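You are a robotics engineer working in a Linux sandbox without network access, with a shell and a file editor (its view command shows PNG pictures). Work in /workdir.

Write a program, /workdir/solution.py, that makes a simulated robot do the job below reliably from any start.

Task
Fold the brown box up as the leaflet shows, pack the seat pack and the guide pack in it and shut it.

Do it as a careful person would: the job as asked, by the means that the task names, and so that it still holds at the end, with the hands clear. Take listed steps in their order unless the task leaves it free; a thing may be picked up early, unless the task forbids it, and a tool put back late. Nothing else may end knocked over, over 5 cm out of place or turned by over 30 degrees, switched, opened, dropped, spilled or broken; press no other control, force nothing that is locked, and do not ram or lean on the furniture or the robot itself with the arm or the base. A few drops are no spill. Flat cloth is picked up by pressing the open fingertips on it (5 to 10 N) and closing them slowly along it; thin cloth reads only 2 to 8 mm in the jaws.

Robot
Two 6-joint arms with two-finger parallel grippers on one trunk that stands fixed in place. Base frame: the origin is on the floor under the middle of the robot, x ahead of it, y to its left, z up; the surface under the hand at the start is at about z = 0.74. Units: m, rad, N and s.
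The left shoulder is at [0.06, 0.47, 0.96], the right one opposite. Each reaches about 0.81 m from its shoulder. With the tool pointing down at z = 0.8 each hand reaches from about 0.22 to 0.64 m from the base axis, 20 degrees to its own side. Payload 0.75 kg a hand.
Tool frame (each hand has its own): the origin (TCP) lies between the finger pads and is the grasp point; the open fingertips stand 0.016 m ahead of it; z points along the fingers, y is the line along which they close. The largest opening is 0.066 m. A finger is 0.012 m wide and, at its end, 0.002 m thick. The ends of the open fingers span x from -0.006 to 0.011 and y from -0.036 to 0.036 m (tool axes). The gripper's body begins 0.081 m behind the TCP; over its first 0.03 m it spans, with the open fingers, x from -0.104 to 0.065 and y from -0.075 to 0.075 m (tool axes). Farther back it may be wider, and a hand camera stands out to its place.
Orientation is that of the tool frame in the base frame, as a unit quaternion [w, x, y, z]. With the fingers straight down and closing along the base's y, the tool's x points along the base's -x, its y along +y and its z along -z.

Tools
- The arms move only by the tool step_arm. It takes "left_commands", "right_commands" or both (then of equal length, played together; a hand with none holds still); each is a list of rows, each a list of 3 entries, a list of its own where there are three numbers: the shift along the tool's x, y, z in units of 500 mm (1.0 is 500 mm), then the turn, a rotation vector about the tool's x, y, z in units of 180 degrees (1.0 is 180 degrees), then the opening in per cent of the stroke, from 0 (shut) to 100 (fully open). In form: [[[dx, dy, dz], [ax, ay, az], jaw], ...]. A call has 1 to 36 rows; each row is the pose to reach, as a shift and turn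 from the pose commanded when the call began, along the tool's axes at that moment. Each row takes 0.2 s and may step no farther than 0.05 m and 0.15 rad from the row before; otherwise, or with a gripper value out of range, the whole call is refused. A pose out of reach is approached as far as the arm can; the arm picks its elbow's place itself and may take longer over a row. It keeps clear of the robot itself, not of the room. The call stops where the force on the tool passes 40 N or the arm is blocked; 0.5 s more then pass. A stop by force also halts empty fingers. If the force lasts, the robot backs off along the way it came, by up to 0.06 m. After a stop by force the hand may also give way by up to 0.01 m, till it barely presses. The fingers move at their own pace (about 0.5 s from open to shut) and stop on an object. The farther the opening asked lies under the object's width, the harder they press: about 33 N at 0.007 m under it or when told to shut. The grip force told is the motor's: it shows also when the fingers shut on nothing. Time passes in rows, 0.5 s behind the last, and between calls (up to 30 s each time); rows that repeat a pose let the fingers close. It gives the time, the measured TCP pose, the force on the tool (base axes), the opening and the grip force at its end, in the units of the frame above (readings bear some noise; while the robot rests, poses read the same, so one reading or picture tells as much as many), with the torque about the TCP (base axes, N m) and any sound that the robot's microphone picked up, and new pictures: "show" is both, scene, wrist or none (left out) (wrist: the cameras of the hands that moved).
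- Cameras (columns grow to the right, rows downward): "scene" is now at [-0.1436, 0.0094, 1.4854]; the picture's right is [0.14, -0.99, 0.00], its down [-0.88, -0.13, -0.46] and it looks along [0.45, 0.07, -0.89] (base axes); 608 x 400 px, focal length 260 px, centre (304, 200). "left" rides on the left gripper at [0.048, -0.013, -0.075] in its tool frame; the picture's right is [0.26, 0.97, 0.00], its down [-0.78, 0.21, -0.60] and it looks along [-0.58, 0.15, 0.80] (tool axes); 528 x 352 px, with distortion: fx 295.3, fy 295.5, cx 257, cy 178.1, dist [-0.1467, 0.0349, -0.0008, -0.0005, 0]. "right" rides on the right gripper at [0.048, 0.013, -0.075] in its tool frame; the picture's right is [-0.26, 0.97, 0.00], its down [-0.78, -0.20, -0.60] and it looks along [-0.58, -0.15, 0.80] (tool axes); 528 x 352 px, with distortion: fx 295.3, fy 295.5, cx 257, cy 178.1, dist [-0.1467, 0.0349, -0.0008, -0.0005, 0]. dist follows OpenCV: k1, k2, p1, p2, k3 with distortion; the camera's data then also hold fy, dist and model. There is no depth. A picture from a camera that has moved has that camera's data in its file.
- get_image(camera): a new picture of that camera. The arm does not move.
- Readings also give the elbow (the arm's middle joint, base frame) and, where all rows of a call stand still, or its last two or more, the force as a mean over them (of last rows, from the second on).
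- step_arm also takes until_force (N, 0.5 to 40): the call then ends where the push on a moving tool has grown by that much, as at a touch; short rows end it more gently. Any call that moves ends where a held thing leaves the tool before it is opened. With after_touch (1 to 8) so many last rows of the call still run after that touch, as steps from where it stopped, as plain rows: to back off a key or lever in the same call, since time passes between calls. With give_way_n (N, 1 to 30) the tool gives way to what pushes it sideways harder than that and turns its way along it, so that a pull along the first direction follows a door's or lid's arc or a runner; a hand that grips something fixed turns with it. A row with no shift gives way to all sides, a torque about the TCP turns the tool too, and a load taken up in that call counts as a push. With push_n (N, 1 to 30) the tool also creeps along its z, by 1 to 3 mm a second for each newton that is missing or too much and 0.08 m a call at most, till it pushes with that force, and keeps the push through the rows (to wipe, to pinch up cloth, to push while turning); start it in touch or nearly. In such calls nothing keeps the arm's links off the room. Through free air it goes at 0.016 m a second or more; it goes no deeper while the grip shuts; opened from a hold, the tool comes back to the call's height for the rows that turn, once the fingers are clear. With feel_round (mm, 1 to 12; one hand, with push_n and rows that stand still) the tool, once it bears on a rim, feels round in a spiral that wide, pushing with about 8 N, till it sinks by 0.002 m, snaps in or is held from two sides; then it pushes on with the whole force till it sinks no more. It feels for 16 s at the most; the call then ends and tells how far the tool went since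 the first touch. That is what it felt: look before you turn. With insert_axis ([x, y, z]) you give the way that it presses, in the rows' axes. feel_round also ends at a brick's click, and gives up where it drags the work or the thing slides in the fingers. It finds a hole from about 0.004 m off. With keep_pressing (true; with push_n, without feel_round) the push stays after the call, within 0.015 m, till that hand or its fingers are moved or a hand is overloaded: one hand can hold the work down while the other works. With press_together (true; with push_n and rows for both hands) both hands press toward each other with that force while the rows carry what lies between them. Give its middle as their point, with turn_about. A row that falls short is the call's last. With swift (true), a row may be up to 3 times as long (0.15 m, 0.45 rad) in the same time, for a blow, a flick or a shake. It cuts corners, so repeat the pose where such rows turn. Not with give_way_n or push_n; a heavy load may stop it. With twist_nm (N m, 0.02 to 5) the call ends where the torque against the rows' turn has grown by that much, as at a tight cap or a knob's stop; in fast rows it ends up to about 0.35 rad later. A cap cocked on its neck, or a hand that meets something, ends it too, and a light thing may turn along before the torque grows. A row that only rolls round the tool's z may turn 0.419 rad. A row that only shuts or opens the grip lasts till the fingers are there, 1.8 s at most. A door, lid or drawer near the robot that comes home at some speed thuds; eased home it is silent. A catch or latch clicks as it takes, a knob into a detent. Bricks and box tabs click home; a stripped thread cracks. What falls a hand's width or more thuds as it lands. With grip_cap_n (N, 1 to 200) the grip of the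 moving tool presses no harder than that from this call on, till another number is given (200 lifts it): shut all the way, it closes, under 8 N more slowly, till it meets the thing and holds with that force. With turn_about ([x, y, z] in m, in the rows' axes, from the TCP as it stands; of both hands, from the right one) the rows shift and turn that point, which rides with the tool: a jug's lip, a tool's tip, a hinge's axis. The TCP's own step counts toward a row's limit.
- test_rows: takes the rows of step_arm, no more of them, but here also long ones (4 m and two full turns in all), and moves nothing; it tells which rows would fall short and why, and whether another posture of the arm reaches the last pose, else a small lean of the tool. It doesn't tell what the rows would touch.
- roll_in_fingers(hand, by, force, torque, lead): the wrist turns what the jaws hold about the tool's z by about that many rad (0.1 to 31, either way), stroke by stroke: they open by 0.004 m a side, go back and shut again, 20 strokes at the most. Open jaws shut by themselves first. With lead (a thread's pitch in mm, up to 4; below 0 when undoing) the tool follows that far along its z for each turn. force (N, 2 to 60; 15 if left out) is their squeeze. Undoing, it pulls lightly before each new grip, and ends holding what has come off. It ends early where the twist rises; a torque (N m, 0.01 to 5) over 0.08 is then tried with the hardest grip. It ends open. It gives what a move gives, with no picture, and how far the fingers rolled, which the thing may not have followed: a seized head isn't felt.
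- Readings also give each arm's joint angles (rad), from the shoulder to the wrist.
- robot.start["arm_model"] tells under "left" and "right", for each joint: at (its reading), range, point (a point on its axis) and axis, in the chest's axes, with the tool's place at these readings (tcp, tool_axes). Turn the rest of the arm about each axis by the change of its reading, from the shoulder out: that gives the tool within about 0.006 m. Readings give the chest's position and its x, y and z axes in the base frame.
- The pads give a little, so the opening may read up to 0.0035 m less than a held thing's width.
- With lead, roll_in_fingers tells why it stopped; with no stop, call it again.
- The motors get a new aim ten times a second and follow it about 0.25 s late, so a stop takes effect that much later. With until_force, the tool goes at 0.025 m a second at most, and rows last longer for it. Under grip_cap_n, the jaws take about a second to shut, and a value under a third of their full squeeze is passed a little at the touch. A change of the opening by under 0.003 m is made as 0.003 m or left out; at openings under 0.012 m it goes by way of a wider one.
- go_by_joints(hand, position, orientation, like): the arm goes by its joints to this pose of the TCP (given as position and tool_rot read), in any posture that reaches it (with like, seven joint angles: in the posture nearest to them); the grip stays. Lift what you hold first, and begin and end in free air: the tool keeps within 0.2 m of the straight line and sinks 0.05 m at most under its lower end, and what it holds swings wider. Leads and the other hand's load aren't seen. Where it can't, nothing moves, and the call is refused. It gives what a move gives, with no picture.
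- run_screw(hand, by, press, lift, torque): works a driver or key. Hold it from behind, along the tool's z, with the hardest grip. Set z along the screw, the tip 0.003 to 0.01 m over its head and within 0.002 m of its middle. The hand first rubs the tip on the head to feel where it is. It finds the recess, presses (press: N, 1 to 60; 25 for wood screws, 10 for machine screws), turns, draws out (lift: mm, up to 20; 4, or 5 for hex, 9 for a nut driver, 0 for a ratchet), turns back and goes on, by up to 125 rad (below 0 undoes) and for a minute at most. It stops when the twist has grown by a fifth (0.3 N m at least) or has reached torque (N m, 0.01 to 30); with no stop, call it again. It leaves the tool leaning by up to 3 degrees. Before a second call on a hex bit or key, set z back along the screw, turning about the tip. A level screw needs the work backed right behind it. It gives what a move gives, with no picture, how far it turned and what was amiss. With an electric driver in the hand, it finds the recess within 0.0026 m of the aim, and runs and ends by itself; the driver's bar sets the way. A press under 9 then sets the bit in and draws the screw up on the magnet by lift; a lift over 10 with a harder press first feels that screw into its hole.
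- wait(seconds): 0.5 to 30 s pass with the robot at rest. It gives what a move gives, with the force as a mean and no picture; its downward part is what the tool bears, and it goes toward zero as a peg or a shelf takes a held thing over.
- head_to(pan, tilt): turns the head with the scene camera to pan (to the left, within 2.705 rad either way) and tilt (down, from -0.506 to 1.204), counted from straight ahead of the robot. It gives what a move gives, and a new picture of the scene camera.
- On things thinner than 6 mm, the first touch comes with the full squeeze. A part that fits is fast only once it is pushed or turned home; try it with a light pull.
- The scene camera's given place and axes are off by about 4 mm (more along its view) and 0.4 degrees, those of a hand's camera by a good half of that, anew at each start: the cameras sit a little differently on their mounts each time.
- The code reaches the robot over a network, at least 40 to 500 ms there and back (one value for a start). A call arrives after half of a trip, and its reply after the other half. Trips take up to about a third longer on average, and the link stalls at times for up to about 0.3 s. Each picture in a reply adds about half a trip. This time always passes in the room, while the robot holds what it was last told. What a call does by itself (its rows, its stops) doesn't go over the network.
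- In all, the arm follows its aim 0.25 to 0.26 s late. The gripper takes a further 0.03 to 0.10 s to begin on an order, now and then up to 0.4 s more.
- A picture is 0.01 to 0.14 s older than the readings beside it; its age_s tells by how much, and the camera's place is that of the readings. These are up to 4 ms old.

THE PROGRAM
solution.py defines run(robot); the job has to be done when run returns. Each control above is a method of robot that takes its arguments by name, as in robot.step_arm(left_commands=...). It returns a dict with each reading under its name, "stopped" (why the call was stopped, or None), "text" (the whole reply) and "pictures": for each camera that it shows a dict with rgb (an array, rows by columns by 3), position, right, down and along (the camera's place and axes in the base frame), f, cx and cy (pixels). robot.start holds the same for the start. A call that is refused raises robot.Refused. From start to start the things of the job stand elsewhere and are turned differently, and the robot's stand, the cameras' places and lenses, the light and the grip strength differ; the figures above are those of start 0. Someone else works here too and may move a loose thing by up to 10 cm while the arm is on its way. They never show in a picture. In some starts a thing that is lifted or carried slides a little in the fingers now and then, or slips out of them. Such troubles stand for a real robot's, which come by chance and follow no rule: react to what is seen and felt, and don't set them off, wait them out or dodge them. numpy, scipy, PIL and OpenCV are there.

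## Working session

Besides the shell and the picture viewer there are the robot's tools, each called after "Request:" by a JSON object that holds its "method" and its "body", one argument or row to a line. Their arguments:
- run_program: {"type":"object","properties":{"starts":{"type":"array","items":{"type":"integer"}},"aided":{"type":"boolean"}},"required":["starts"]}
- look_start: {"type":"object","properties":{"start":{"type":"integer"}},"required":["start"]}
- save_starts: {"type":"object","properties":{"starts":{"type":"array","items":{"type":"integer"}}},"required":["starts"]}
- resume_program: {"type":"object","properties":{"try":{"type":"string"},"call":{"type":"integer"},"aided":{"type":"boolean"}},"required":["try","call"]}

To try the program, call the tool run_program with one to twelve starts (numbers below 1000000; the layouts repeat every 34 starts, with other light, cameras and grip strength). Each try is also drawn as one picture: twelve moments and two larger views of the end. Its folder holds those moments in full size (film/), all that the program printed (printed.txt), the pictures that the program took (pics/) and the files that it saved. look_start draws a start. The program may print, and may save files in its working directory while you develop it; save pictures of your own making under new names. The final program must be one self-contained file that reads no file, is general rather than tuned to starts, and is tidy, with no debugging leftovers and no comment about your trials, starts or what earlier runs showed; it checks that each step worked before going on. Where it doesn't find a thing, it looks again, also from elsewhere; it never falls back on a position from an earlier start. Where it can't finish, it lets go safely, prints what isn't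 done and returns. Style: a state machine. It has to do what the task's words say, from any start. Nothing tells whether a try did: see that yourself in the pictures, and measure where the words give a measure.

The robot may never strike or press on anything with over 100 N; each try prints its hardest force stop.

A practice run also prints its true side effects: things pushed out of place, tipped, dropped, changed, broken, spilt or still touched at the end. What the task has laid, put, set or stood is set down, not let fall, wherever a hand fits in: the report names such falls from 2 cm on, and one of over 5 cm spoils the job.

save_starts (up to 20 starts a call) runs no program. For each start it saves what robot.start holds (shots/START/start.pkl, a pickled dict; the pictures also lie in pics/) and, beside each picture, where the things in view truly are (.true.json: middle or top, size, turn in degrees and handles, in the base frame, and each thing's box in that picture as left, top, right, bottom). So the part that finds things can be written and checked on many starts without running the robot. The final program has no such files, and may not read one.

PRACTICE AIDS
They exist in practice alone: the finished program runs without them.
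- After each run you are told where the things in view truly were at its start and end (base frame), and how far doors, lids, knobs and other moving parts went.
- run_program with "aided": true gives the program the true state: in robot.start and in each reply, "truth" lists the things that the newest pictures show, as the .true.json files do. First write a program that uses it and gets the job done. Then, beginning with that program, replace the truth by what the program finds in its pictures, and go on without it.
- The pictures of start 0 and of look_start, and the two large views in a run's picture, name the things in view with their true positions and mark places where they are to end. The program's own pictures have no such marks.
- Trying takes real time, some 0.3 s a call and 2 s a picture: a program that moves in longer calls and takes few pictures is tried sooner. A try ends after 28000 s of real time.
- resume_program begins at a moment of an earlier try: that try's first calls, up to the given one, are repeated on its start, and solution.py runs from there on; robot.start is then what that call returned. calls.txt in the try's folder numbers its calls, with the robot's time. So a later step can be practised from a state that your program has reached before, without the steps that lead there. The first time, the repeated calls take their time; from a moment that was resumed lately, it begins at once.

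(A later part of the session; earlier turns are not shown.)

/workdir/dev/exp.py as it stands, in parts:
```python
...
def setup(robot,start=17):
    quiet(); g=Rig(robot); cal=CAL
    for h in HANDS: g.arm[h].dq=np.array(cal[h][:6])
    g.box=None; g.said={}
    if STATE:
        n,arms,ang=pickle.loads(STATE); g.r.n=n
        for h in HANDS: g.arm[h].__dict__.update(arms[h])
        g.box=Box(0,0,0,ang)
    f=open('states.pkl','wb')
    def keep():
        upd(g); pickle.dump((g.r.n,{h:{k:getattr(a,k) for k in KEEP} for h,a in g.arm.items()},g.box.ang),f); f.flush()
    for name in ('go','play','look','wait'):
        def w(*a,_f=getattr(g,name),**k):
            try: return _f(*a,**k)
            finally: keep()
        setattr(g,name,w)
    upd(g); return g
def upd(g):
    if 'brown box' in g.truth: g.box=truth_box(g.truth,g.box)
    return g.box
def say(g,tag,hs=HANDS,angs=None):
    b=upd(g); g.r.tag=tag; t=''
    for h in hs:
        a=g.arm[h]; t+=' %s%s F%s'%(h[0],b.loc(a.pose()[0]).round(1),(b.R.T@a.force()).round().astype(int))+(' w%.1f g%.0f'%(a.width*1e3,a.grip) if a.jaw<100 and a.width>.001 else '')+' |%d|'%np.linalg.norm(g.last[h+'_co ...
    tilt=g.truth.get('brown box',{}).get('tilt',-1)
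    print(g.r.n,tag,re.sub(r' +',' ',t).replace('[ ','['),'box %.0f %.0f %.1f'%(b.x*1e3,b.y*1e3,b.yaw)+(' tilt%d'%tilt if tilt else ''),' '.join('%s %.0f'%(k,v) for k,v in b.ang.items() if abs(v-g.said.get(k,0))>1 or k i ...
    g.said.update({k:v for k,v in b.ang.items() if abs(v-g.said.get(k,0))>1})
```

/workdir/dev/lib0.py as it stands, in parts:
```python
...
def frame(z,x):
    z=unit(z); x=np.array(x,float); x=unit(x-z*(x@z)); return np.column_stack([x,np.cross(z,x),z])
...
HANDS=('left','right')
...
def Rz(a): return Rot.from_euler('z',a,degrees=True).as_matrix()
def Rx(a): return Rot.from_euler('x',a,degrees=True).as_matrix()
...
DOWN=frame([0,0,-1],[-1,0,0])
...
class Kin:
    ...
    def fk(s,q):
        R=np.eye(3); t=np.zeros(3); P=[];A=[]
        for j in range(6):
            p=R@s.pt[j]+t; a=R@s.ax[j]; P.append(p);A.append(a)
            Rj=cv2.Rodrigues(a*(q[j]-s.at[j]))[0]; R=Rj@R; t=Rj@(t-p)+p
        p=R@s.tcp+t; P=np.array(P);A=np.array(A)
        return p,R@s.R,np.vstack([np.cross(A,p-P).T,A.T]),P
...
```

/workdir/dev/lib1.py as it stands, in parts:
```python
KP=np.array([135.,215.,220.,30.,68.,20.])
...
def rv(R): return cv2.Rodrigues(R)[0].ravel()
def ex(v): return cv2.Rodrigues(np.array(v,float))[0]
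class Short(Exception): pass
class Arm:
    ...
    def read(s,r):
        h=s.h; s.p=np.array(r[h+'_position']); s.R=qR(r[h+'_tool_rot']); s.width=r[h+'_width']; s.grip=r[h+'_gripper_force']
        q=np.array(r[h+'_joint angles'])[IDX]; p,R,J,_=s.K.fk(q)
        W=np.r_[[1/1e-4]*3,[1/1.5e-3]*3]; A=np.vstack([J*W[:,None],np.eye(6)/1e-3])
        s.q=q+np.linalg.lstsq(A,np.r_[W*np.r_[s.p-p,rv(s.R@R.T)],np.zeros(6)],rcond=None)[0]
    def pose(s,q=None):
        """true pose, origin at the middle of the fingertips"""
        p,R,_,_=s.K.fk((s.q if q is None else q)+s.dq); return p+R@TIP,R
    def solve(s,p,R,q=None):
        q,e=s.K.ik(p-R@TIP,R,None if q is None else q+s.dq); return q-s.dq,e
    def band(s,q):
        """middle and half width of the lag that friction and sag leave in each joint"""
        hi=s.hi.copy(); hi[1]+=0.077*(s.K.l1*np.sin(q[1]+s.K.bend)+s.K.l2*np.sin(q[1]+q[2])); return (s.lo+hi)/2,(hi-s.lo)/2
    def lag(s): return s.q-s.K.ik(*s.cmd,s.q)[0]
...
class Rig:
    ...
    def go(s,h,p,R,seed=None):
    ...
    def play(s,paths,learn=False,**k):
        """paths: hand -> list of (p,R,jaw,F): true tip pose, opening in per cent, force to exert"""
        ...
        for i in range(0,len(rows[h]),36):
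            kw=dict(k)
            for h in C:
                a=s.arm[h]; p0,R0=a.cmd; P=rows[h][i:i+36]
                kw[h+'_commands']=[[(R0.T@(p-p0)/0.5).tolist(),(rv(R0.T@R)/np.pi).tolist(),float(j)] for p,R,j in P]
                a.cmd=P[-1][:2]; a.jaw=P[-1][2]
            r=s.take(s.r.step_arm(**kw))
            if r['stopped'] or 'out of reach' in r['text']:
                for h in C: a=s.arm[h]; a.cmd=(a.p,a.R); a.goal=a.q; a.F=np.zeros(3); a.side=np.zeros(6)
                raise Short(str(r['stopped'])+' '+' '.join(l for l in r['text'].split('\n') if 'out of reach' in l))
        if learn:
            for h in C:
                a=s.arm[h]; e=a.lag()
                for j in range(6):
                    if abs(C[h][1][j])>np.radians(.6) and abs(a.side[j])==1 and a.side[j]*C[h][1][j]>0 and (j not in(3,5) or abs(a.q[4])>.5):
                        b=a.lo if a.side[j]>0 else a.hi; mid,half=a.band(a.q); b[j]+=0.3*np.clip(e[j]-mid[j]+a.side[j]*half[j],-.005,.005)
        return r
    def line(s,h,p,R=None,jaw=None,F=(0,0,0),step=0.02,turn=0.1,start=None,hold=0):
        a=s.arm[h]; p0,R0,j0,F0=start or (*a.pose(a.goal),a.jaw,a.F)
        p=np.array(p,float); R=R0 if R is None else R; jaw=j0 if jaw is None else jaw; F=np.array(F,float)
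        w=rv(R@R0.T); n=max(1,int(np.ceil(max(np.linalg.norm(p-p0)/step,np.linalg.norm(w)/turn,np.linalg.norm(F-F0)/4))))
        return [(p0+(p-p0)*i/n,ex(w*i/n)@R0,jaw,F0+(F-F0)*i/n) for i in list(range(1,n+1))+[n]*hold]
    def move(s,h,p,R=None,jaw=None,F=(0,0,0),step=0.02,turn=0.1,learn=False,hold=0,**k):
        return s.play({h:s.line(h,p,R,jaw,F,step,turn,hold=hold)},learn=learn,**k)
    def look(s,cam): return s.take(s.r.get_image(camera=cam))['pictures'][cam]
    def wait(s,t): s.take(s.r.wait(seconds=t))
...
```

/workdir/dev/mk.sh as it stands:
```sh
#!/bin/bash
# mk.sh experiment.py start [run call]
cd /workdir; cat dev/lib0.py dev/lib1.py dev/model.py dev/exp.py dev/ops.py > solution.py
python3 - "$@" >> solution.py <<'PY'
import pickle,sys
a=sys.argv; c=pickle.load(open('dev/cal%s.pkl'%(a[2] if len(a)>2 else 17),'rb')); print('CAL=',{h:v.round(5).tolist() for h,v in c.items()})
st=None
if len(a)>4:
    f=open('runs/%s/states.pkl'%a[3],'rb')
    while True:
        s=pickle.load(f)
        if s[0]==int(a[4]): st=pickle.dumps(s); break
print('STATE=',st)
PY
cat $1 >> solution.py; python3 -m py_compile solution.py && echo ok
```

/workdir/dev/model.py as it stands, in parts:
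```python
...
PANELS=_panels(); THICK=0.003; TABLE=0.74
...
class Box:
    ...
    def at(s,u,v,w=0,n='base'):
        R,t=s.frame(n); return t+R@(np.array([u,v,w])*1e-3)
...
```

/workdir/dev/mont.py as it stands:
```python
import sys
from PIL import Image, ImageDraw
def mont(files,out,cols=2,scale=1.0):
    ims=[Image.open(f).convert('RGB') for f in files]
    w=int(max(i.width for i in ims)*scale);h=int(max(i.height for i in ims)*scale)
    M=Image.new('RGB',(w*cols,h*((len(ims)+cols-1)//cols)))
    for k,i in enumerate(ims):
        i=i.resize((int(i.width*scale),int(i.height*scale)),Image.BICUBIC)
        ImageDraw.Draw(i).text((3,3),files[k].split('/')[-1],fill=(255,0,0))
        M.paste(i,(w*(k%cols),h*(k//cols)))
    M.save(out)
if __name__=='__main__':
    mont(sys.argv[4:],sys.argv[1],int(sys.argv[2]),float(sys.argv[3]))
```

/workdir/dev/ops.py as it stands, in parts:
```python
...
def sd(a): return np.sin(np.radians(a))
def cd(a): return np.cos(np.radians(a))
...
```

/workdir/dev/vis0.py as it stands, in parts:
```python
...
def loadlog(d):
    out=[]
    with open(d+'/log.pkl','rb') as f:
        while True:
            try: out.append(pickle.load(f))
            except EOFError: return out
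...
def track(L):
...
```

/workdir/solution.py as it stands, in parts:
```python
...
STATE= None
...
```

```bash
cd /workdir; cat runs/007_start17/out.txt runs/007_start17/printed.txt 2>/dev/null| cut -c1-170 | head -20; cat runs/020_start17/out.txt | cut -c1-150
```

```text
0 start  l[-80.8 349.5 287. ] F[-0. 0.2 -6.6] r[-103.4 -33.6 312.1] F[-0.5 -0.6 -4.7] box 388.0 15.0 -4.9 t0 
1 r above  l[-80.6 349.5 286.9] F[-0.5 0.3 -6. ] r[-97.1 -46.2 73.6] F[0.8 2.2 0.4] box 388.0 15.0 -4.9 t0 
2 l above  l[19.9 53. 86.5] F[ 1.3 -2.5 -1.1] r[-97.5 -46.5 73. ] F[-0.2 0. 3.3] box 388.0 15.0 -4.9 t0 
3 l near  l[17.3 49.6 13.1] F[ 0.2 -1. -0.9] r[-97.6 -46.5 73.2] F[-0.1 0.1 3.2] box 388.0 15.0 -4.9 t0 
4 l touch  l[19.5 50.7 0.3] F[ 3.5 -3.1 -3.2] r[-97.5 -46.5 73.4] F[-0.2 -0.1 3.4] box 388.0 15.0 -4.9 t0 
5 l press  l[20.9 51. -0.2] F[-0.5 0. -7.4] r[-96.5 -47.5 73.8] F[-0.2 -0.2 3.4] box 386.8 16.4 -4.7 t0 
6 r near  l[20.9 50.9 -0.2] F[-0.4 -0.1 -7.5] r[-97.7 -47.6 13.9] F[ 0.6 0.7 -3.8] box 386.8 16.6 -4.7 t0 
7 r down  l[21.3 51. -0.2] F[-0.7 0.2 -7.2] r[-96.6 -44.4 3.9] F[ 1.6 1.3 -3.1] box 386.4 16.6 -4.5 t0 
8 r down2  l[21.1 51. -0.2] F[-0.6 0.2 -7.2] r[-96. -45.4 3.8] F[ 2.3 1.1 -7.8] box 386.2 16.8 -4.9 t0 
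9 r in  l[21.2 51.2 -0.4] F[-0.7 -0. -7.3] r[-89.6 -44.9 3.8] F[ 5.8 2.2 -8.4] box 386.6 16.8 -4.5 t0 
10 lift 5  l[21. 51.2 -0.3] F[-0.9 -0.1 -7. ] r[-89.6 -45.3 4.3] F[ 1.8 -0.7 4.6] box 387.4 17.2 -4.3 t0 
11 lift 10  l[21. 51.1 -0.3] F[-0.9 -0.4 -7.7] r[-89.8 -45.2 7.6] F[ 1.8 -1.8 3.6] box 388.2 17.6 -3.9 t0 side- 4
12 lift 20  l[20.8 51.2 -0.3] F[-0.9 -0.6 -7.9] r[-82.6 -47.3 16.6] F[-0.3 -1.3 5.1] box 389.2 17.6 -3.2 t0 
13 lift 30  l[20.8 51.1 -0.2] F[-0.9 -0.6 -8. ] r[-78. -49. 22.9] F[-1.2 -2.3 6.3] box 389.2 17.6 -3.2 t0 
14 lift 45  l[20.7 51.2 -0.2] F[-0.9 -0.7 -8. ] r[-74.7 -51. 28.7] F[-1.4 -2.3 7.3] box 389.2 17.6 -3.2 t0 
15 wait  l[20.8 51.3 -0.2] F[-1. -0.5 -7.8] r[-74. -49.9 30.2] F[-1.1 -2.1 6. ] box 389.0 17.6 -3.2 t0 
5 wing- (15, 8, 'const', 0)  r[-79.7 -195.9 0.2] F[0 -1 -11] w59.8 g5 |14| box 387 15 -5.0 
6    ->  r[-74.5 -194.6 10.2] F[0 -1 -3] w48.8 g0 |11| box 386 15 -4.9 wing- 0
12 wing- (15, 11, 'const', 0)  r[-80.6 -195.3 0.1] F[-1 -1 -10] w58.1 g9 |13| box 387 14 -4.9 
13    ->  r[-74.6 -193.9 9.7] F[0 -1 -4] w47.0 g0 |12| box 386 14 -4.9 wing- 0
19 wing- (15, 11, 'const', 5)  r[-81.4 -194.8 0.1] F[-1 -2 -10] w58.7 g9 |15| box 389 14 -4.3 
20    ->  r[-79.6 -193.7 11.3] F[3 -1 0] w53.0 g7 |16| box 390 14 -3.9 wing- 36
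26 wing+ (15, 11, 'vary', 5)  r[81.8 -196. 0.6] F[-1 -1 -11] w61.9 g8 |20| box 393 14 -3.7 wing- 14
27    ->  r[71.1 -197.5 8.9] F[1 1 -8] w43.8 g0 |15| box 391 13 -4.1 wing+ 7
33 wing+ (20, 11, 'vary', 0)  r[81.3 -196.1 0.9] F[-1 -1 -17] w62.1 g9 |24| box 390 14 -4.1 
34    ->  r[78. -197.1 11.2] F[-1 0 -11] w55.4 g7 |20| box 390 14 -4.9 wing+ 47
40 side- (15, 8, 'const', 0)  r[-93.1 -29.5 -0.5] F[-2 -3 -8] w58.2 g8 |14| box 386 14 -5.6 wing+ 20
41    ->  r[-87.1 -28.9 9.4] F[0 -2 -2] w47.8 g0 |15| box 385 13 -5.4 side- 0
47 side- (15, 8, 'const', 5)  r[-93.6 -30.3 -0.4] F[-1 -2 -11] w57.0 g7 |14| box 386 13 -5.5 
48    ->  r[-91.9 -28.3 10.4] F[4 0 0] w54.7 g5 |17| box 386 13 -5.1 side- 29
54 side+ (15, 8, 'const', 5)  r[93.9 -53. 2.2] F[-1 -1 -12] w62.7 g8 |15| box 386 13 -5.0 side- 9
55    ->  r[84.5 -53.8 10.8] F[4 3 -11] w48.0 g0 |16| box 384 11 -5.4 side+ 0
61 side+ (15, 11, 'const', 0)  r[93.9 -51.1 2.3] F[-2 -3 -6] w62.2 g9 |16| box 383 12 -5.2 
62    ->  r[85.4 -52.5 10.5] F[4 3 -14] w47.4 g0 |18| box 384 11 -5.3 side+ 0
68 side+ (15, 11, 'const', 5)  r[93.6 -52.2 2. ] F[0 1 -14] w63.0 g9 |16| box 381 11 -5.4 
69    ->  r[84. -53. 10.8] F[2 3 -12] w47.2 g0 |19| box 379 9 -5.8 side+ 0
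75 side+ (20, 14, 'const', 5)  r[93.5 -52.1 2.2] F[0 1 -17] w62.6 g13 |20| box 377 11 -5.2 
76    ->  r[93.4 -53.1 10.7] F[5 6 -19] w49.8 g0 |23| box 369 8 -6.5 side+ 7
```

```bash
cd /workdir; cat >> dev/ops.py <<'E'
def sgn(g,h): return 1 if (h=='left')==(abs(g.box.yaw)<90) else -1
def hold(g,h,u,v,tilt=28,N=18,panel='base',look=True):
    """both open fingertips press on the floor of the box; the hand leans toward its own side"""
    b=upd(g); s=sgn(g,h); A=g.arm[h]; R=b.R@Rx(-s*tilt)@Rz(-90*s if look else 90*s)@DOWN; p=b.at(u,v,1+5.7*sd(tilt))
    if np.linalg.norm(A.pose()[0]-p)>.09 or np.linalg.norm(rv(R@A.pose()[1].T))>.7: g.go(h,p+Z*.075,R)
    g.play({h:g.line(h,p+Z*.012,R,100)},learn=True)
    rows=g.line(h,p,R,step=.005); rows+=g.line(h,p,R,F=-Z*N,start=rows[-1],hold=1); g.play({h:rows})
def lift(g,h,dz=.07):
    A=g.arm[h]; p,R=A.pose(); rows=g.line(h,p,R); rows+=g.line(h,p+Z*.01,R,start=rows[-1],step=.005); rows+=g.line(h,p+Z*dz,R,start=rows[-1]); g.play({h:rows})
def drag(g,h,x,y,yaw,N=10):
    b=upd(g); A=g.arm[h]; p,R=A.pose(); T=Rz(yaw-b.yaw); p2=np.array([x,y,b.z])+T@(p-b.at(0,0)); R2=T@R; off=np.zeros(3); w=np.zeros(3)
    for i in range(3):
        g.move(h,p2+off,ex(w)@R2,F=-Z*N,step=.008,turn=.04,hold=1); e=p2-A.pose()[0]; e[2]=0; er=rv(R2@A.pose()[1].T)*Z
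        if np.linalg.norm(e)<.004 and abs(er[2])<.02: break
        off+=e; w+=er
    g.move(h,*A.pose(),F=-Z*N,hold=1)
class Hook:
    """the pad of the outer finger works a panel about its hinge"""
    def __init__(s,b,panel,t,flip,psi,beta=0,w=68):
        par,piv,ax,_=PANELS[panel]; R,o=b.frame(par); s.ax=R@ax; s.O=o+R@(piv+abs(ax)*t*1e-3); s.S=np.cross(Z,s.ax); s.psi=psi; s.w=w
        s.R0=ex(np.radians(psi)*np.cross(Z,R@abs(ax)))@frame(-Z,flip*(R@abs(ax))); s.beta=beta
    def row(s,x,z,F=(0,0),beta=None,w=None):
        beta=s.beta if beta is None else beta; w=w or s.w
        return s.O+(s.S*(x-w/2*cd(beta))+Z*(z+w/2*sd(beta)+5.7*abs(sd(s.psi))))*1e-3,ex(-s.ax*np.radians(beta))@s.R0,(w-2)/.66,s.S*F[0]+Z*F[1]
E
cat > dev/x/e11.py <<'E'
def run(robot):
    g=setup(robot); h='right'; A=g.arm[h]
    hold(g,'left',0,45,N=10); say(g,'hold',['left']); drag(g,'left',.38,-.03,0); say(g,'drag',['left'])
    g.move('left',*g.arm['left'].pose(),F=-Z*20,hold=1,show='both')
    for panel,W in (('side+',43),('side-',43)):
      for beta,Fr,top in ((3,7,12),(3,11,12),(10,11,12),(3,15,12),(3,11,45)):
        H=Hook(upd(g),panel,-45,-1,-8,beta); z0=-1.5+2*sd(beta); p,R,j,_=H.row(W+7,z0)
        try:
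            if np.linalg.norm(A.pose()[0]-p)>.075: g.go(h,p+Z*.06,R)
            g.play({h:g.line(h,p+Z*.015,R,j)},learn=True)
            rows=g.line(h,p,R,j,step=.005)+[H.row(W+7,z0,(0,-f)) for f in (3,6,6)]
            g.play({h:rows}); say(g,'%s b%d F%d down'%(panel,beta,Fr),[h])
            g.play({h:[H.row(x,z0,(-f,-5)) for x,f in ((W+4,2),(W+2,3),(W,4),(W,Fr*.7),(W,Fr),(W,Fr),(W,Fr))]}); say(g,'  in',[h])
            rows=[H.row(W,z0,(-Fr,-2)),H.row(W,z0,(-Fr,0))]
            arc=lambda a,f:H.row(W*cd(a)+1.5*sd(a),W*sd(a)+z0,(-f*cd(a)-1*sd(a),-f*sd(a)+1*cd(a)))
            rows+=[arc(a,Fr*min(1,1.4-a/50)) for a in np.arange(2,top+1,2.5)]
            g.play({h:rows+rows[-1:]},show='both' if top>20 else 'none'); say(g,'  up',[h],[panel])
            p,R=A.pose(); rows=g.line(h,p,R,step=.004); rows+=g.line(h,p+H.S*.01,R,start=rows[-1],step=.004); g.play({h:rows}); say(g,'  off',[h],[panel])
        except Short as e: print(e); g.move(h,A.pose()[0]+Z*.03)
E
dev/mk.sh dev/x/e11.py 17
```

```text
ok
```

Request:
{"method": "run_program", "body": {
  "starts": [17],
  "aided": true
}}

```text
start 17: the program crashed; ended at 56 s after 31 calls; force stops 1, the hardest at 43 N; side effects: none; picture: runs/021_start17/film.png
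truly, at the start (base frame, m): brown box middle [0.388, 0.015, 0.741], turned 175.0 degrees; seat pack middle [0.349, 0.347, 0.752], turned 72.0 degrees; brown box inside top [0.388, 0.013, 0.743], turned 175.0 degrees; guide pack middle [0.453, 0.274, 0.75], turned -45.0 degrees; brown box right side middle [0.285, 0.024, 0.741], turned to 0.0 degrees (shut 90.0, open 0.0); brown box right back ear middle [0.277, -0.068, 0.741], turned to 0.0 degrees (shut 90.0, open 0.0); brown box back wall middle [0.38, -0.078, 0.741], turned to -0.0 degrees (shut 90.0, open 0.0); brown box right front ear middle [0.293, 0.119, 0.741], turned to -0.0 degrees (shut 90.0, open 0.0); brown box right lid wing middle [0.279, -0.16, 0.741], turned to 0.0 degrees (shut 90.0, open 0.0); brown box front wall middle [0.396, 0.108, 0.741], turned to -0.0 degrees (shut 90.0, open 0.0); brown box lid middle [0.372, -0.166, 0.741], turned to 0.0 degrees (shut 90.0, open 0.0); brown box inner wall middle [0.4, 0.157, 0.741], turned to 0.0 degrees (shut 90.0, open 0.0); brown box wall top middle [0.398, 0.133, 0.741], turned to -0.0 degrees (shut 90.0, open 0.0); brown box left side middle [0.491, 0.006, 0.741], turned to 0.0 degrees (shut 90.0, open 0.0); brown box left back ear middle [0.482, -0.086, 0.741], turned to 0.0 degrees (shut 90.0, open 0.0); brown box left front ear middle [0.498, 0.101, 0.741], turned to -0.0 degrees (shut 90.0, open 0.0)
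truly, at the end (base frame, m): brown box middle [0.303, -0.005, 0.741], turned 159.0 degrees; seat pack middle [0.349, 0.347, 0.752], turned 72.0 degrees; brown box inside top [0.303, -0.006, 0.743], turned 159.0 degrees; guide pack middle [0.453, 0.274, 0.75], turned -45.0 degrees; brown box left back ear middle [0.365, -0.128, 0.742], turned to 0.2 degrees (shut 90.0, open 0.0); brown box left side middle [0.399, -0.042, 0.742], turned to 0.3 degrees (shut 90.0, open 0.0); brown box left front ear middle [0.434, 0.047, 0.742], turned to 0.1 degrees (shut 90.0, open 0.0); brown box front wall middle [0.337, 0.082, 0.742], turned to 0.1 degrees (shut 90.0, open 0.0); brown box wall top middle [0.346, 0.105, 0.742], turned to -0.0 degrees (shut 90.0, open 0.0); brown box inner wall middle [0.355, 0.128, 0.742], turned to -0.0 degrees (shut 90.0, open 0.0); brown box back wall middle [0.269, -0.092, 0.741], turned to -0.0 degrees (shut 90.0, open 0.0); brown box left lid wing middle [0.323, -0.21, 0.742], turned to 0.0 degrees (shut 90.0, open 0.0); brown box lid middle [0.237, -0.174, 0.741], turned to 0.0 degrees (shut 90.0, open 0.0); brown box right front ear middle [0.242, 0.122, 0.742], turned to 0.2 degrees (shut 90.0, open 0.0); brown box right side middle [0.207, 0.033, 0.742], turned to 0.3 degrees (shut 90.0, open 0.0); brown box lid flap middle [0.207, -0.251, 0.742], turned to 0.0 degrees (shut 90.0, open 0.0)
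truly, parts that move: brown box right side turns from 90 (shut) to 0 (open) degrees: 0 at the start, 0 to 0.3 on the way, 0.3 at the end; brown box right back ear turns from 90 (shut) to 0 (open) degrees: 0 at the start, 0 to 0.1 on the way, 0.1 at the end; brown box back wall turns from 90 (shut) to 0 (open) degrees: -0 at the start, -0 to -0 on the way, -0 at the end; brown box right front ear turns from 90 (shut) to 0 (open) degrees: -0 at the start, -0 to 0.2 on the way, 0.2 at the end; brown box right lid wing turns from 90 (shut) to 0 (open) degrees: 0 at the start, 0 to 0.2 on the way, 0.1 at the end; brown box front wall turns from 90 (shut) to 0 (open) degrees: -0 at the start, -0 to 0.2 on the way, 0.1 at the end; brown box lid turns from 90 (shut) to 0 (open) degrees: 0 at the start, 0 to 0 on the way, 0 at the end; brown box inner wall turns from 90 (shut) to 0 (open) degrees: 0 at the start, 0 to 0 on the way, -0 at the end
Traceback (most recent call last):
  File "solution.py", line 369, in run
    if np.linalg.norm(A.pose()[0]-p)>.075: g.go(h,p+Z*.06,R)
                                           ~~~~^^^^^^^^^^^^^
  File "solution.py", line 269, in w
    try: return _f(*a,**k)
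                ~~^^^^^^^^
  File "solution.py", line 142, in go
    r=s.take(s.r.go_by_joints(hand=h,position=pc.tolist(),orientation=Rq(Rc),like=like.tolist()))
             ~~~~~~~~~~~~~~~~^^^^^^^^^^^^^^^^^^^^^^^^^^^^^^^^^^^^^^^^^^^^^^^^^^^^^^^^^^^^^^^^^^^
  File "solution.py", line 27, in call
    r=fn(**k); s.n+=1
Refused: it found no way there; nothing moved
```

```bash
cd /workdir; cat $(ls -dt runs/*/ | head -1)out.txt
```

```text
3 hold  l[-2.2 47. 1. ] F[1 -1 -5] |10| box 388 15 -4.9 
6 drag  l[-3.6 45.6 1.1] F[0 1 -7] |11| box 382 -28 0.0 
go stopped stopped (right hand): the force on the tool passed its limit at 43 N (the readings are from after the stop) (hand on the other arm); the commanded pose is now the measured one
stopped (right hand): the force on the tool passed its limit at 43 N (the readings are from after the stop) (hand on the other arm); the commanded pose is now the measured one
12 side+ b3 F11 down  r[97.2 -46.7 1. ] F[-1 0 -4] |22| box 383 -27 0.7 
13   in  r[93.2 -40.3 2.3] F[-4 2 -9] |12| box 368 -24 -0.2 
14   up  r[93. -37.4 3.2] F[0 0 -1] |1| box 354 -23 0.2 side+ -0
15   off  r[99.6 -35.3 3.6] F[0 -3 9] |30| box 353 -23 0.0 side+ -0
17 side+ b10 F11 down  r[96.9 -46.9 5.4] F[0 0 -2] |7| box 353 -23 0.0 
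18   in  r[94.4 -29.8 6.8] F[-2 -2 -1] |14| box 332 -14 -7.1 
19   up  r[94.6 -32.6 8.1] F[-1 0 0] |15| box 328 -11 -9.0 side+ 0
20   off  r[102.7 -30.5 8.1] F[2 -1 4] |30| box 326 -9 -10.3 side+ 0
22 side+ b3 F15 down  r[95.7 -47.6 1. ] F[1 1 -2] |16| box 326 -9 -10.4 
23   in  r[93. -44.6 2.3] F[-11 4 -20] |22| box 321 -6 -12.4 
24   up  r[93.2 -34.4 3.3] F[-7 2 -19] |14| box 310 -4 -18.5 side+ 0
25   off  r[98.9 -32.2 3.7] F[1 -2 9] |24| box 310 -4 -19.0 side+ 0
27 side+ b3 F11 down  r[105.4 -45.8 4.7] F[-1 2 -13] |12| box 308 -5 -18.9 
28   in  r[100.1 -47.6 1.4] F[-11 3 -18] |27| box 308 -5 -18.9 
29   up  r[94.5 -55.4 6.3] F[-5 2 -13] |28| box 303 -5 -21.3 side+ 0
30   off  r[102.7 -55.5 4.9] F[1 0 1] |18| box 303 -5 -21.3 side+ 0
```

```bash
cd /workdir; cat runs/021_start17/calls.txt | head -14 | cut -c1-160; ls runs/021_start17/pics runs/021_start17/film | head -30; python3 dev/mont.py /tmp/a.png 2 0.9 runs/021_start17/pics/*scene*.png runs/021_start17/pics/*left*.png runs/021_start17/film/0[45]*
```

```text
1 1.9 s go_by_joints
2 3.3 s step_arm
3 5.2 s step_arm
4 7.2 s step_arm
5 8.3 s step_arm
6 9.3 s step_arm
7 10.6 s step_arm
8 12.7 s go_by_joints
9 13.7 s step_arm
10 14.9 s go_by_joints
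11 16.0 s step_arm
12 17.8 s step_arm
13 19.8 s step_arm
14 21.9 s step_arm
runs/021_start17/film:
00_0s.png
01_5s.png
02_11s.png
03_16s.png
04_22s.png
05_27s.png
06_27s.png
07_34s.png
08_41s.png
09_46s.png
10_53s.png
11_56s.png

runs/021_start17/pics:
000_left.json
000_left.png
000_right.json
000_right.png
000_scene.json
000_scene.png
008_left.json
008_left.png
008_scene.json
008_scene.png
036_right.json
036_right.png
036_scene.json
036_scene.png
```

View /tmp/a.png

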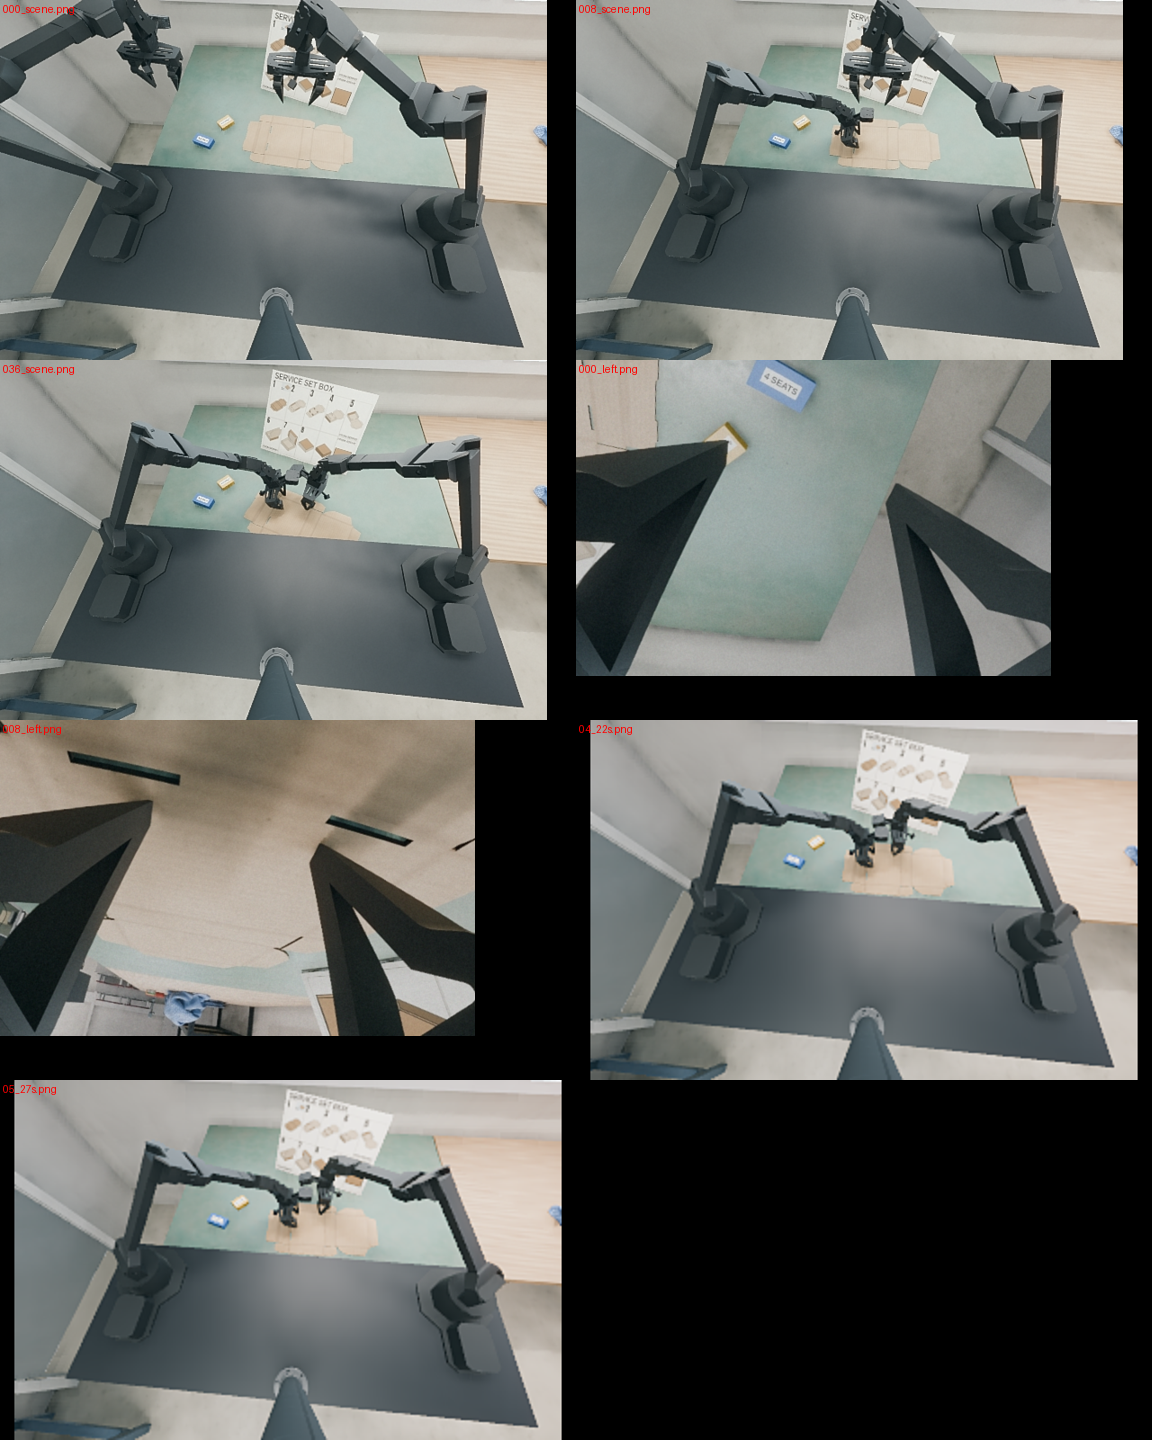

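```bash
cd /workdir; python3 - <<'E'
exec(open('dev/vis0.py').read())
L=loadlog('runs/021_start17')
for i,(n,k,r,t) in enumerate(L[:16]):
    if 'left_position' in r and i>5: print(i,n,r['left_position'],r['left_contact_force'],r['right_position'],r['stopped'] and r['stopped'][:30])
print(L[8][2]['text'][:900])
E
```

```text
6 step_arm [0.3822, 0.024, 0.7646] [5.5, -6.8, 7.9] [0.2898, -0.014, 1.0681] None
7 step_arm [0.382, 0.0245, 0.7643] [12.9, -15.2, 17.6] [0.2898, -0.014, 1.0681] None
8 go_by_joints [0.3827, 0.0254, 0.7645] [-0.9, 1.4, 2.2] [0.423, -0.0192, 0.9277] stopped (right hand): the forc
9 step_arm [0.3827, 0.0253, 0.7647] [-4.8, 3.3, 1.3] [0.4242, -0.0196, 0.9618] None
10 go_by_joints [0.3828, 0.0251, 0.7649] [-3.6, 3.4, 1.1] [0.4838, -0.0711, 0.8312] None
11 step_arm [0.3829, 0.0251, 0.7649] [-2.6, 2.6, 1.0] [0.4815, -0.0769, 0.767] None
12 step_arm [0.383, 0.025, 0.765] [-2.8, 3.1, 1.2] [0.4821, -0.0764, 0.7572] None
13 step_arm [0.383, 0.025, 0.765] [-1.7, 2.3, 1.5] [0.4624, -0.0687, 0.7585] None
14 step_arm [0.3831, 0.025, 0.765] [-1.3, 1.4, 1.1] [0.449, -0.0641, 0.7594] None
15 step_arm [0.3832, 0.025, 0.7649] [-1.8, 0.4, 0.3] [0.4551, -0.0625, 0.7597] None
time_s: 12.7
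left_position: [0.3827, 0.0254, 0.7645]
left_tool_rot: [0.164, 0.651, 0.721, -0.172]
left_contact_force: [-0.9, 1.4, 2.2]
left_moment: [0.36, -0.28, 0.27]
left_width: 0.0654
left_gripper_force: 0.0
left_joint angles: [0.833, 0.756, 0.0, 1.527, 0.593, 0.567, -1.094]
left_elbow: [0.227, 0.286, 1.1379]
right_position: [0.423, -0.0192, 0.9277]
right_tool_rot: [0.036, -0.614, 0.784, 0.084]
right_contact_force: [-6.4, -7.5, -2.0]
right_moment: [0.4, -0.04, -0.11]
right_width: 0.0659
right_gripper_force: 0.1
right_joint angles: [0.84, 0.808, 0.0, 0.763, 0.154, 1.47, -0.497]
right_elbow: [0.232, -0.278, 1.1239]
chest position: [-0.0001, -0.0, 0.96]
chest axes: [[1.0, 0.0, 0.0002], [0.0, 1.0, 0.0], [-0.0002, 0.0, 1.0]]
head pan, tilt: [0.091, 1.127]
stops so far: 1, the hardest at 43 N
stopped (right hand): the force on the tool passed its limit at 43 N (the readings are from after t
```

```bash
cd /workdir; python3 - <<'E'
exec(open('dev/view.py').read())
L=loadlog('runs/021_start17'); A=Arm(L[0][2],'left')
for i,(n,k,r,t,cmd) in enumerate(track(L[:8])):
    if i<2: continue
    A.read(r); A.cmd=cmd['left']; p,R,J,_=A.K.fk(A.q); W=np.r_[r['left_contact_force'],r['left_moment']]
    print(i,'tau read',(-J.T@W).round(1),'KP*lag',(-KP*A.lag()).round(1),'-mid',(-KP*(A.lag()-A.band(A.q)[0])).round(1),'JtF/20',(J[:3].T@[0,0,-20]).round(1),W)
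E
```

```text
2 tau read [ 0.6  3.   1.7 -0.1 -0.   0.1] KP*lag [ 0.5 -1.  -0.3 -0.  -0.5  0. ] -mid [ 0.5  3.7  0.8 -0.  -0.5  0. ] JtF/20 [ 0.  10.3  5.6 -1.1  0.2 -0. ] [ 1.5   0.7   6.    0.12  0.25 -0.22]
3 tau read [ 0.1  5.4  4.6 -0.8  0.8  0. ] KP*lag [-0.2 -0.3  1.3 -0.1 -0.2  0. ] -mid [-0.2  4.5  2.5 -0.1 -0.2  0. ] JtF/20 [ 0.  10.3  5.5 -1.1  0.2 -0. ] [ 4.9  -4.8   8.5   0.1   0.35 -0.25]
4 tau read [ 1.7  4.9  1.4  0.1 -0.1  0.1] KP*lag [ 2.4  2.1 -0.4 -0.1  0.2 -0. ] -mid [ 2.4  7.   0.8 -0.1  0.2 -0. ] JtF/20 [ 0.  10.9  5.9 -1.   0.6 -0. ] [-0.4   6.   10.8   0.08 -0.02 -0.07]
5 tau read [ 2.   4.9  1.3  0.1 -0.1  0. ] KP*lag [ 2.4  1.9 -0.   0.   0.3 -0.1] -mid [ 2.4  6.8  1.1  0.   0.4 -0.1] JtF/20 [ 0.  11.   6.  -0.9  0.7 -0. ] [-0.4   6.7  10.9   0.06 -0.01 -0.02]
6 tau read [ 0.4  5.9  5.5 -1.   1.6 -0.2] KP*lag [-0.1  0.8  1.1 -0.4  0.4 -0.1] -mid [-0.1  5.7  2.3 -0.4  0.5 -0.1] JtF/20 [ 0.  10.9  5.9 -0.9  0.7 -0. ] [ 5.5  -6.8   7.9  -0.1   0.25  0.1 ]
7 tau read [ 0.7 13.  12.1 -1.8  3.3 -0.1] KP*lag [-0.1  6.   4.8 -0.7  0.7 -0.2] -mid [-0.1 10.9  6.  -0.7  0.7 -0.2] JtF/20 [ 0.  10.9  5.9 -0.9  0.7 -0. ] [ 12.9  -15.2   17.6    0.13   0.65  -0.19]
```

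```bash
cd /workdir; python3 - <<'E'
s=open('dev/lib1.py').read()
s=s.replace("for h in C: a=s.arm[h]; a.cmd=(a.p,a.R); a.goal=a.q; a.F=np.zeros(3); a.side=np.zeros(6)","for h in (HANDS if r['stopped'] else C): a=s.arm[h]; a.cmd=(a.p,a.R); a.goal=a.q; a.F=np.zeros(3); a.side=np.zeros(6)")
s=s.replace("    def look(s,cam)","""    def swing(s,h,p,R,jaw=None,start=None):
        a=s.arm[h]; q0=a.solve(*start[:2])[0] if start else a.goal; q1,e=a.solve(p,R)
        if e>1e-3: raise Short('unreachable %s %.3f'%(h,e))
        n=int(max(np.abs(q1-q0).max()/.12,np.linalg.norm(p-a.pose(q0)[0])/.035))+1
        return [(*a.pose(q0+(q1-q0)*i/n),a.jaw if jaw is None else jaw,np.zeros(3)) for i in range(1,n+1)]
    def travel(s,h,p,R,jaw=None,up=.83,out=.13,**k):
        \"\"\"up, out to the hand's own side, turn there, and back in\"\"\"
        a=s.arm[h]; p0,R0=a.pose(a.goal); sg=1 if h=='left' else -1
        hi=lambda x:np.array([x[0],x[1],max(x[2],up)]); rows=s.line(h,hi(p0),R0)
        if np.abs(a.solve(p,R)[0]-a.goal)[3:].max()>.5:
            far=lambda x:np.array([x[0],sg*max(sg*x[1],out+.05),max(x[2],up+.04)])
            rows+=s.line(h,far(p0),R0,start=rows[-1],step=.035); rows+=s.swing(h,far(p),R,jaw,start=rows[-1])
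        rows+=s.line(h,hi(p),R,jaw,start=rows[-1],step=.035); rows+=s.line(h,p,R,jaw,start=rows[-1])
        return s.play({h:rows},**k)
    def look(s,cam)""")
open('dev/lib1.py','w').write(s)
s=open('dev/ops.py').read()
s=s.replace("""    if np.linalg.norm(A.pose()[0]-p)>.09 or np.linalg.norm(rv(R@A.pose()[1].T))>.7: g.go(h,p+Z*.075,R)
    g.play({h:g.line(h,p+Z*.012,R,100)},learn=True)""","    g.travel(h,p+Z*.012,R,100,learn=True)").replace("panel='base',look=True","panel='base',look=False")
open('dev/ops.py','w').write(s)
s=open('dev/x/e11.py').read()
s=s.replace("""            if np.linalg.norm(A.pose()[0]-p)>.075: g.go(h,p+Z*.06,R)
            g.play({h:g.line(h,p+Z*.015,R,j)},learn=True)""","            g.travel(h,p+Z*.015,R,j,up=.8,learn=True)").replace(",hold=1,show='both')",",hold=1)").replace("show='both' if top>20 else 'none'","").replace("    hold(g,'left'","    g.travel('right',np.array([.36,-.25,.95]),DOWN)\n    hold(g,'left'")
open('dev/x/e11.py','w').write(s)
E
dev/mk.sh dev/x/e11.py 17
```

```text
ok
```

Request:
{"method": "run_program", "body": {
  "starts": [17],
  "aided": true
}}

```text
start 17: the program ran to its end; ended at 131 s after 57 calls; force stops 0; side effects: set box is still touched; picture: runs/022_start17/film.png
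truly, at the start (base frame, m): brown box middle [0.388, 0.015, 0.741], turned 175.0 degrees; seat pack middle [0.349, 0.347, 0.752], turned 72.0 degrees; brown box inside top [0.388, 0.013, 0.743], turned 175.0 degrees; guide pack middle [0.453, 0.274, 0.75], turned -45.0 degrees; brown box right side middle [0.285, 0.024, 0.741], turned to 0.0 degrees (shut 90.0, open 0.0); brown box right back ear middle [0.277, -0.068, 0.741], turned to 0.0 degrees (shut 90.0, open 0.0); brown box back wall middle [0.38, -0.078, 0.741], turned to -0.0 degrees (shut 90.0, open 0.0); brown box right front ear middle [0.293, 0.119, 0.741], turned to -0.0 degrees (shut 90.0, open 0.0); brown box right lid wing middle [0.279, -0.16, 0.741], turned to 0.0 degrees (shut 90.0, open 0.0); brown box front wall middle [0.396, 0.108, 0.741], turned to -0.0 degrees (shut 90.0, open 0.0); brown box lid middle [0.372, -0.166, 0.741], turned to 0.0 degrees (shut 90.0, open 0.0); brown box inner wall middle [0.4, 0.157, 0.741], turned to 0.0 degrees (shut 90.0, open 0.0); brown box wall top middle [0.398, 0.133, 0.741], turned to -0.0 degrees (shut 90.0, open 0.0); brown box left side middle [0.491, 0.006, 0.741], turned to 0.0 degrees (shut 90.0, open 0.0); brown box left back ear middle [0.482, -0.086, 0.741], turned to 0.0 degrees (shut 90.0, open 0.0); brown box left front ear middle [0.498, 0.101, 0.741], turned to -0.0 degrees (shut 90.0, open 0.0)
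truly, at the end (base frame, m): brown box middle [0.379, -0.026, 0.741], turned 179.0 degrees; seat pack middle [0.349, 0.347, 0.752], turned 72.0 degrees; brown box inside top [0.379, -0.027, 0.743], turned 179.0 degrees; guide pack middle [0.453, 0.274, 0.75], turned -45.0 degrees; brown box front wall middle [0.381, 0.068, 0.742], turned to 0.0 degrees (shut 90.0, open 0.0); brown box wall top middle [0.382, 0.092, 0.742], turned to -0.0 degrees (shut 90.0, open 0.0); brown box right side middle [0.276, -0.024, 0.742], turned to 0.2 degrees (shut 90.0, open 0.0); brown box right back ear middle [0.275, -0.116, 0.742], turned to 0.0 degrees (shut 90.0, open 0.0); brown box inner wall middle [0.382, 0.117, 0.742], turned to -0.0 degrees (shut 90.0, open 0.0); brown box right front ear middle [0.278, 0.071, 0.742], turned to 0.0 degrees (shut 90.0, open 0.0); brown box left front ear middle [0.484, 0.068, 0.742], turned to 0.1 degrees (shut 90.0, open 0.0); brown box back wall middle [0.378, -0.119, 0.741], turned to 0.0 degrees (shut 90.0, open 0.0); brown box left side middle [0.483, -0.027, 0.741], turned to 0.0 degrees (shut 90.0, open 0.0); brown box right lid wing middle [0.283, -0.208, 0.742], turned to 0.0 degrees (shut 90.0, open 0.0); brown box lid middle [0.376, -0.207, 0.742], turned to -0.0 degrees (shut 90.0, open 0.0); brown box lid flap middle [0.375, -0.29, 0.742], turned to 0.0 degrees (shut 90.0, open 0.0)
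truly, parts that move: brown box right side turns from 90 (shut) to 0 (open) degrees: 0 at the start, 0 to 0.3 on the way, 0.2 at the end; brown box right back ear turns from 90 (shut) to 0 (open) degrees: 0 at the start, 0 to 0 on the way, 0 at the end; brown box back wall turns from 90 (shut) to 0 (open) degrees: -0 at the start, -0 to -0 on the way, 0 at the end; brown box right front ear turns from 90 (shut) to 0 (open) degrees: -0 at the start, -0 to -0 on the way, 0 at the end; brown box right lid wing turns from 90 (shut) to 0 (open) degrees: 0 at the start, 0 to 0 on the way, 0 at the end; brown box front wall turns from 90 (shut) to 0 (open) degrees: -0 at the start, -0 to -0 on the way, 0 at the end; brown box lid turns from 90 (shut) to 0 (open) degrees: 0 at the start, 0 to 0 on the way, -0 at the end; brown box inner wall turns from 90 (shut) to 0 (open) degrees: 0 at the start, 0 to 0 on the way, -0 at the end
```

```bash
cd /workdir; cat $(ls -dt runs/*/ | head -1)out.txt
```

```text
3 hold  l[0.1 47.7 4.7] F[0 -1 1] |6| box 388 15 -4.9 
6 drag  l[-1.7 46.9 0.7] F[1 -1 -8] |6| box 381 -29 -0.7 
9 side+ b3 F7 down  r[98.8 -43. 7.7] F[0 0 -7] |13| box 381 -28 -0.5 
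10   in  r[84.1 -40.6 4.3] F[-3 1 -11] |12| box 380 -27 -0.5 
11   up  r[75.6 -35. 16.3] F[-1 -1 -7] |27| box 380 -27 -0.6 side+ -0
12   off  r[87.3 -32.2 24.2] F[0 -2 -1] |28| box 380 -27 -0.6 side+ -0
14 side+ b3 F11 down  r[97.6 -42.1 9.3] F[1 1 -8] |23| box 380 -27 -0.7 
15   in  r[76.8 -36. 5.3] F[-3 2 -13] |11| box 380 -27 -0.7 
16   up  r[65.9 -30.6 11.4] F[-1 0 -5] |5| box 380 -27 -0.7 side+ -0
17   off  r[76.7 -27.1 19.3] F[0 -2 -1] |28| box 380 -27 -0.7 side+ 0
19 side+ b10 F11 down  r[100.5 -44.2 11.8] F[0 1 -10] |28| box 380 -27 -0.7 
20   in  r[68.7 -30.3 10.6] F[1 2 -8] |16| box 380 -27 -0.9 
21   up  r[66.4 -29.8 18.5] F[-1 0 -3] |10| box 380 -26 -0.9 side+ 0
22   off  r[77.2 -27.1 24.8] F[-2 -4 4] |33| box 380 -26 -0.9 side+ 0
24 side+ b3 F15 down  r[99.3 -43. 7.8] F[0 0 -7] |5| box 380 -26 -0.9 
25   in  r[72.3 -34.6 5.4] F[-5 3 -18] |23| box 380 -26 -0.9 
26   up  r[54.3 -26.8 7.4] F[-1 -1 -3] |15| box 380 -26 -0.9 side+ 0
27   off  r[66.4 -23.6 14.6] F[0 -1 0] |25| box 380 -26 -0.9 side+ 0
29 side+ b3 F11 down  r[99.3 -41.6 11.3] F[1 1 -8] |10| box 380 -26 -0.9 
30   in  r[73.9 -35.2 5.2] F[-2 2 -10] |9| box 380 -26 -0.9 
31   up  r[66.3 -37.2 31.3] F[0 -1 0] |20| box 380 -26 -0.9 side+ 0
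32   off  r[77.1 -34.6 37.7] F[-1 -3 1] |27| box 380 -26 -0.9 side+ 0
34 side- b3 F7 down  r[-95.9 -41.5 9.4] F[0 0 -9] |6| box 380 -26 -0.9 
35   in  r[-77.8 -45.6 9.8] F[2 2 -8] |7| box 380 -26 -0.9 
36   up  r[-73.5 -41.8 22.8] F[-1 -3 5] |9| box 380 -26 -0.9 side- 0
37   off  r[-80.4 -37.9 32.6] F[1 3 -9] |18| box 380 -26 -0.9 side- 0
39 side- b3 F11 down  r[-95.4 -41.5 8.6] F[0 0 -9] |3| box 380 -26 -0.9 
40   in  r[-70.1 -48.6 9.8] F[2 2 -7] |10| box 380 -26 -1.1 
41   up  r[-66.5 -44.7 22. ] F[0 -1 -3] |4| box 380 -26 -1.1 side- 0
42   off  r[-73.3 -40.5 32.1] F[0 1 -4] |19| box 379 -26 -1.1 side- 0
44 side- b10 F11 down  r[-96.6 -41.8 12.9] F[2 3 -18] |6| box 379 -26 -1.1 
45   in  r[-72.3 -48.1 14.9] F[3 4 -14] |8| box 379 -26 -1.1 
46   up  r[-69.7 -44.2 26.4] F[0 -1 -6] |6| box 379 -26 -1.1 side- 0
47   off  r[-77.5 -39.4 36.2] F[0 0 -6] |18| box 379 -26 -1.1 side- 0
49 side- b3 F15 down  r[-95.7 -41.6 8.2] F[0 0 -9] |7| box 379 -26 -1.1 
50   in  r[-63.1 -49.8 10. ] F[1 1 -3] |7| box 379 -26 -1.1 
51   up  r[-60.2 -46.9 21.8] F[1 -1 -2] |2| box 379 -26 -1.1 side- 0
52   off  r[-67.8 -42.8 32.5] F[1 3 -9] |18| box 379 -26 -1.1 side- 0
54 side- b3 F11 down  r[-97. -42. 8.] F[1 2 -11] |2| box 379 -26 -1.1 
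55   in  r[-70.9 -48.7 8.2] F[2 2 -6] |5| box 379 -26 -1.1 
56   up  r[-71.3 -48.3 30. ] F[-1 -1 2] |5| box 379 -26 -1.1 side- 0
57   off  r[-78.9 -44.3 40. ] F[1 3 -10] |19| box 379 -26 -1.1 side- 0
```

```bash
cd /workdir; python3 - <<'E'
s=open('dev/exp.py').read()
s=s.replace("    upd(g); return g","""    upd(g)
    if not STATE:
        for h,y in (('left',.25),('right',-.25)): g.go(h,np.array([.36,y,.97]),DOWN)
    return g""")
open('dev/exp.py','w').write(s)
s=open('dev/x/e11.py').read()
s=s.replace("    g.travel('right',np.array([.36,-.25,.95]),DOWN)\n","")
open('dev/x/e11.py','w').write(s)
E
dev/mk.sh dev/x/e11.py 17
```

```text
ok
```

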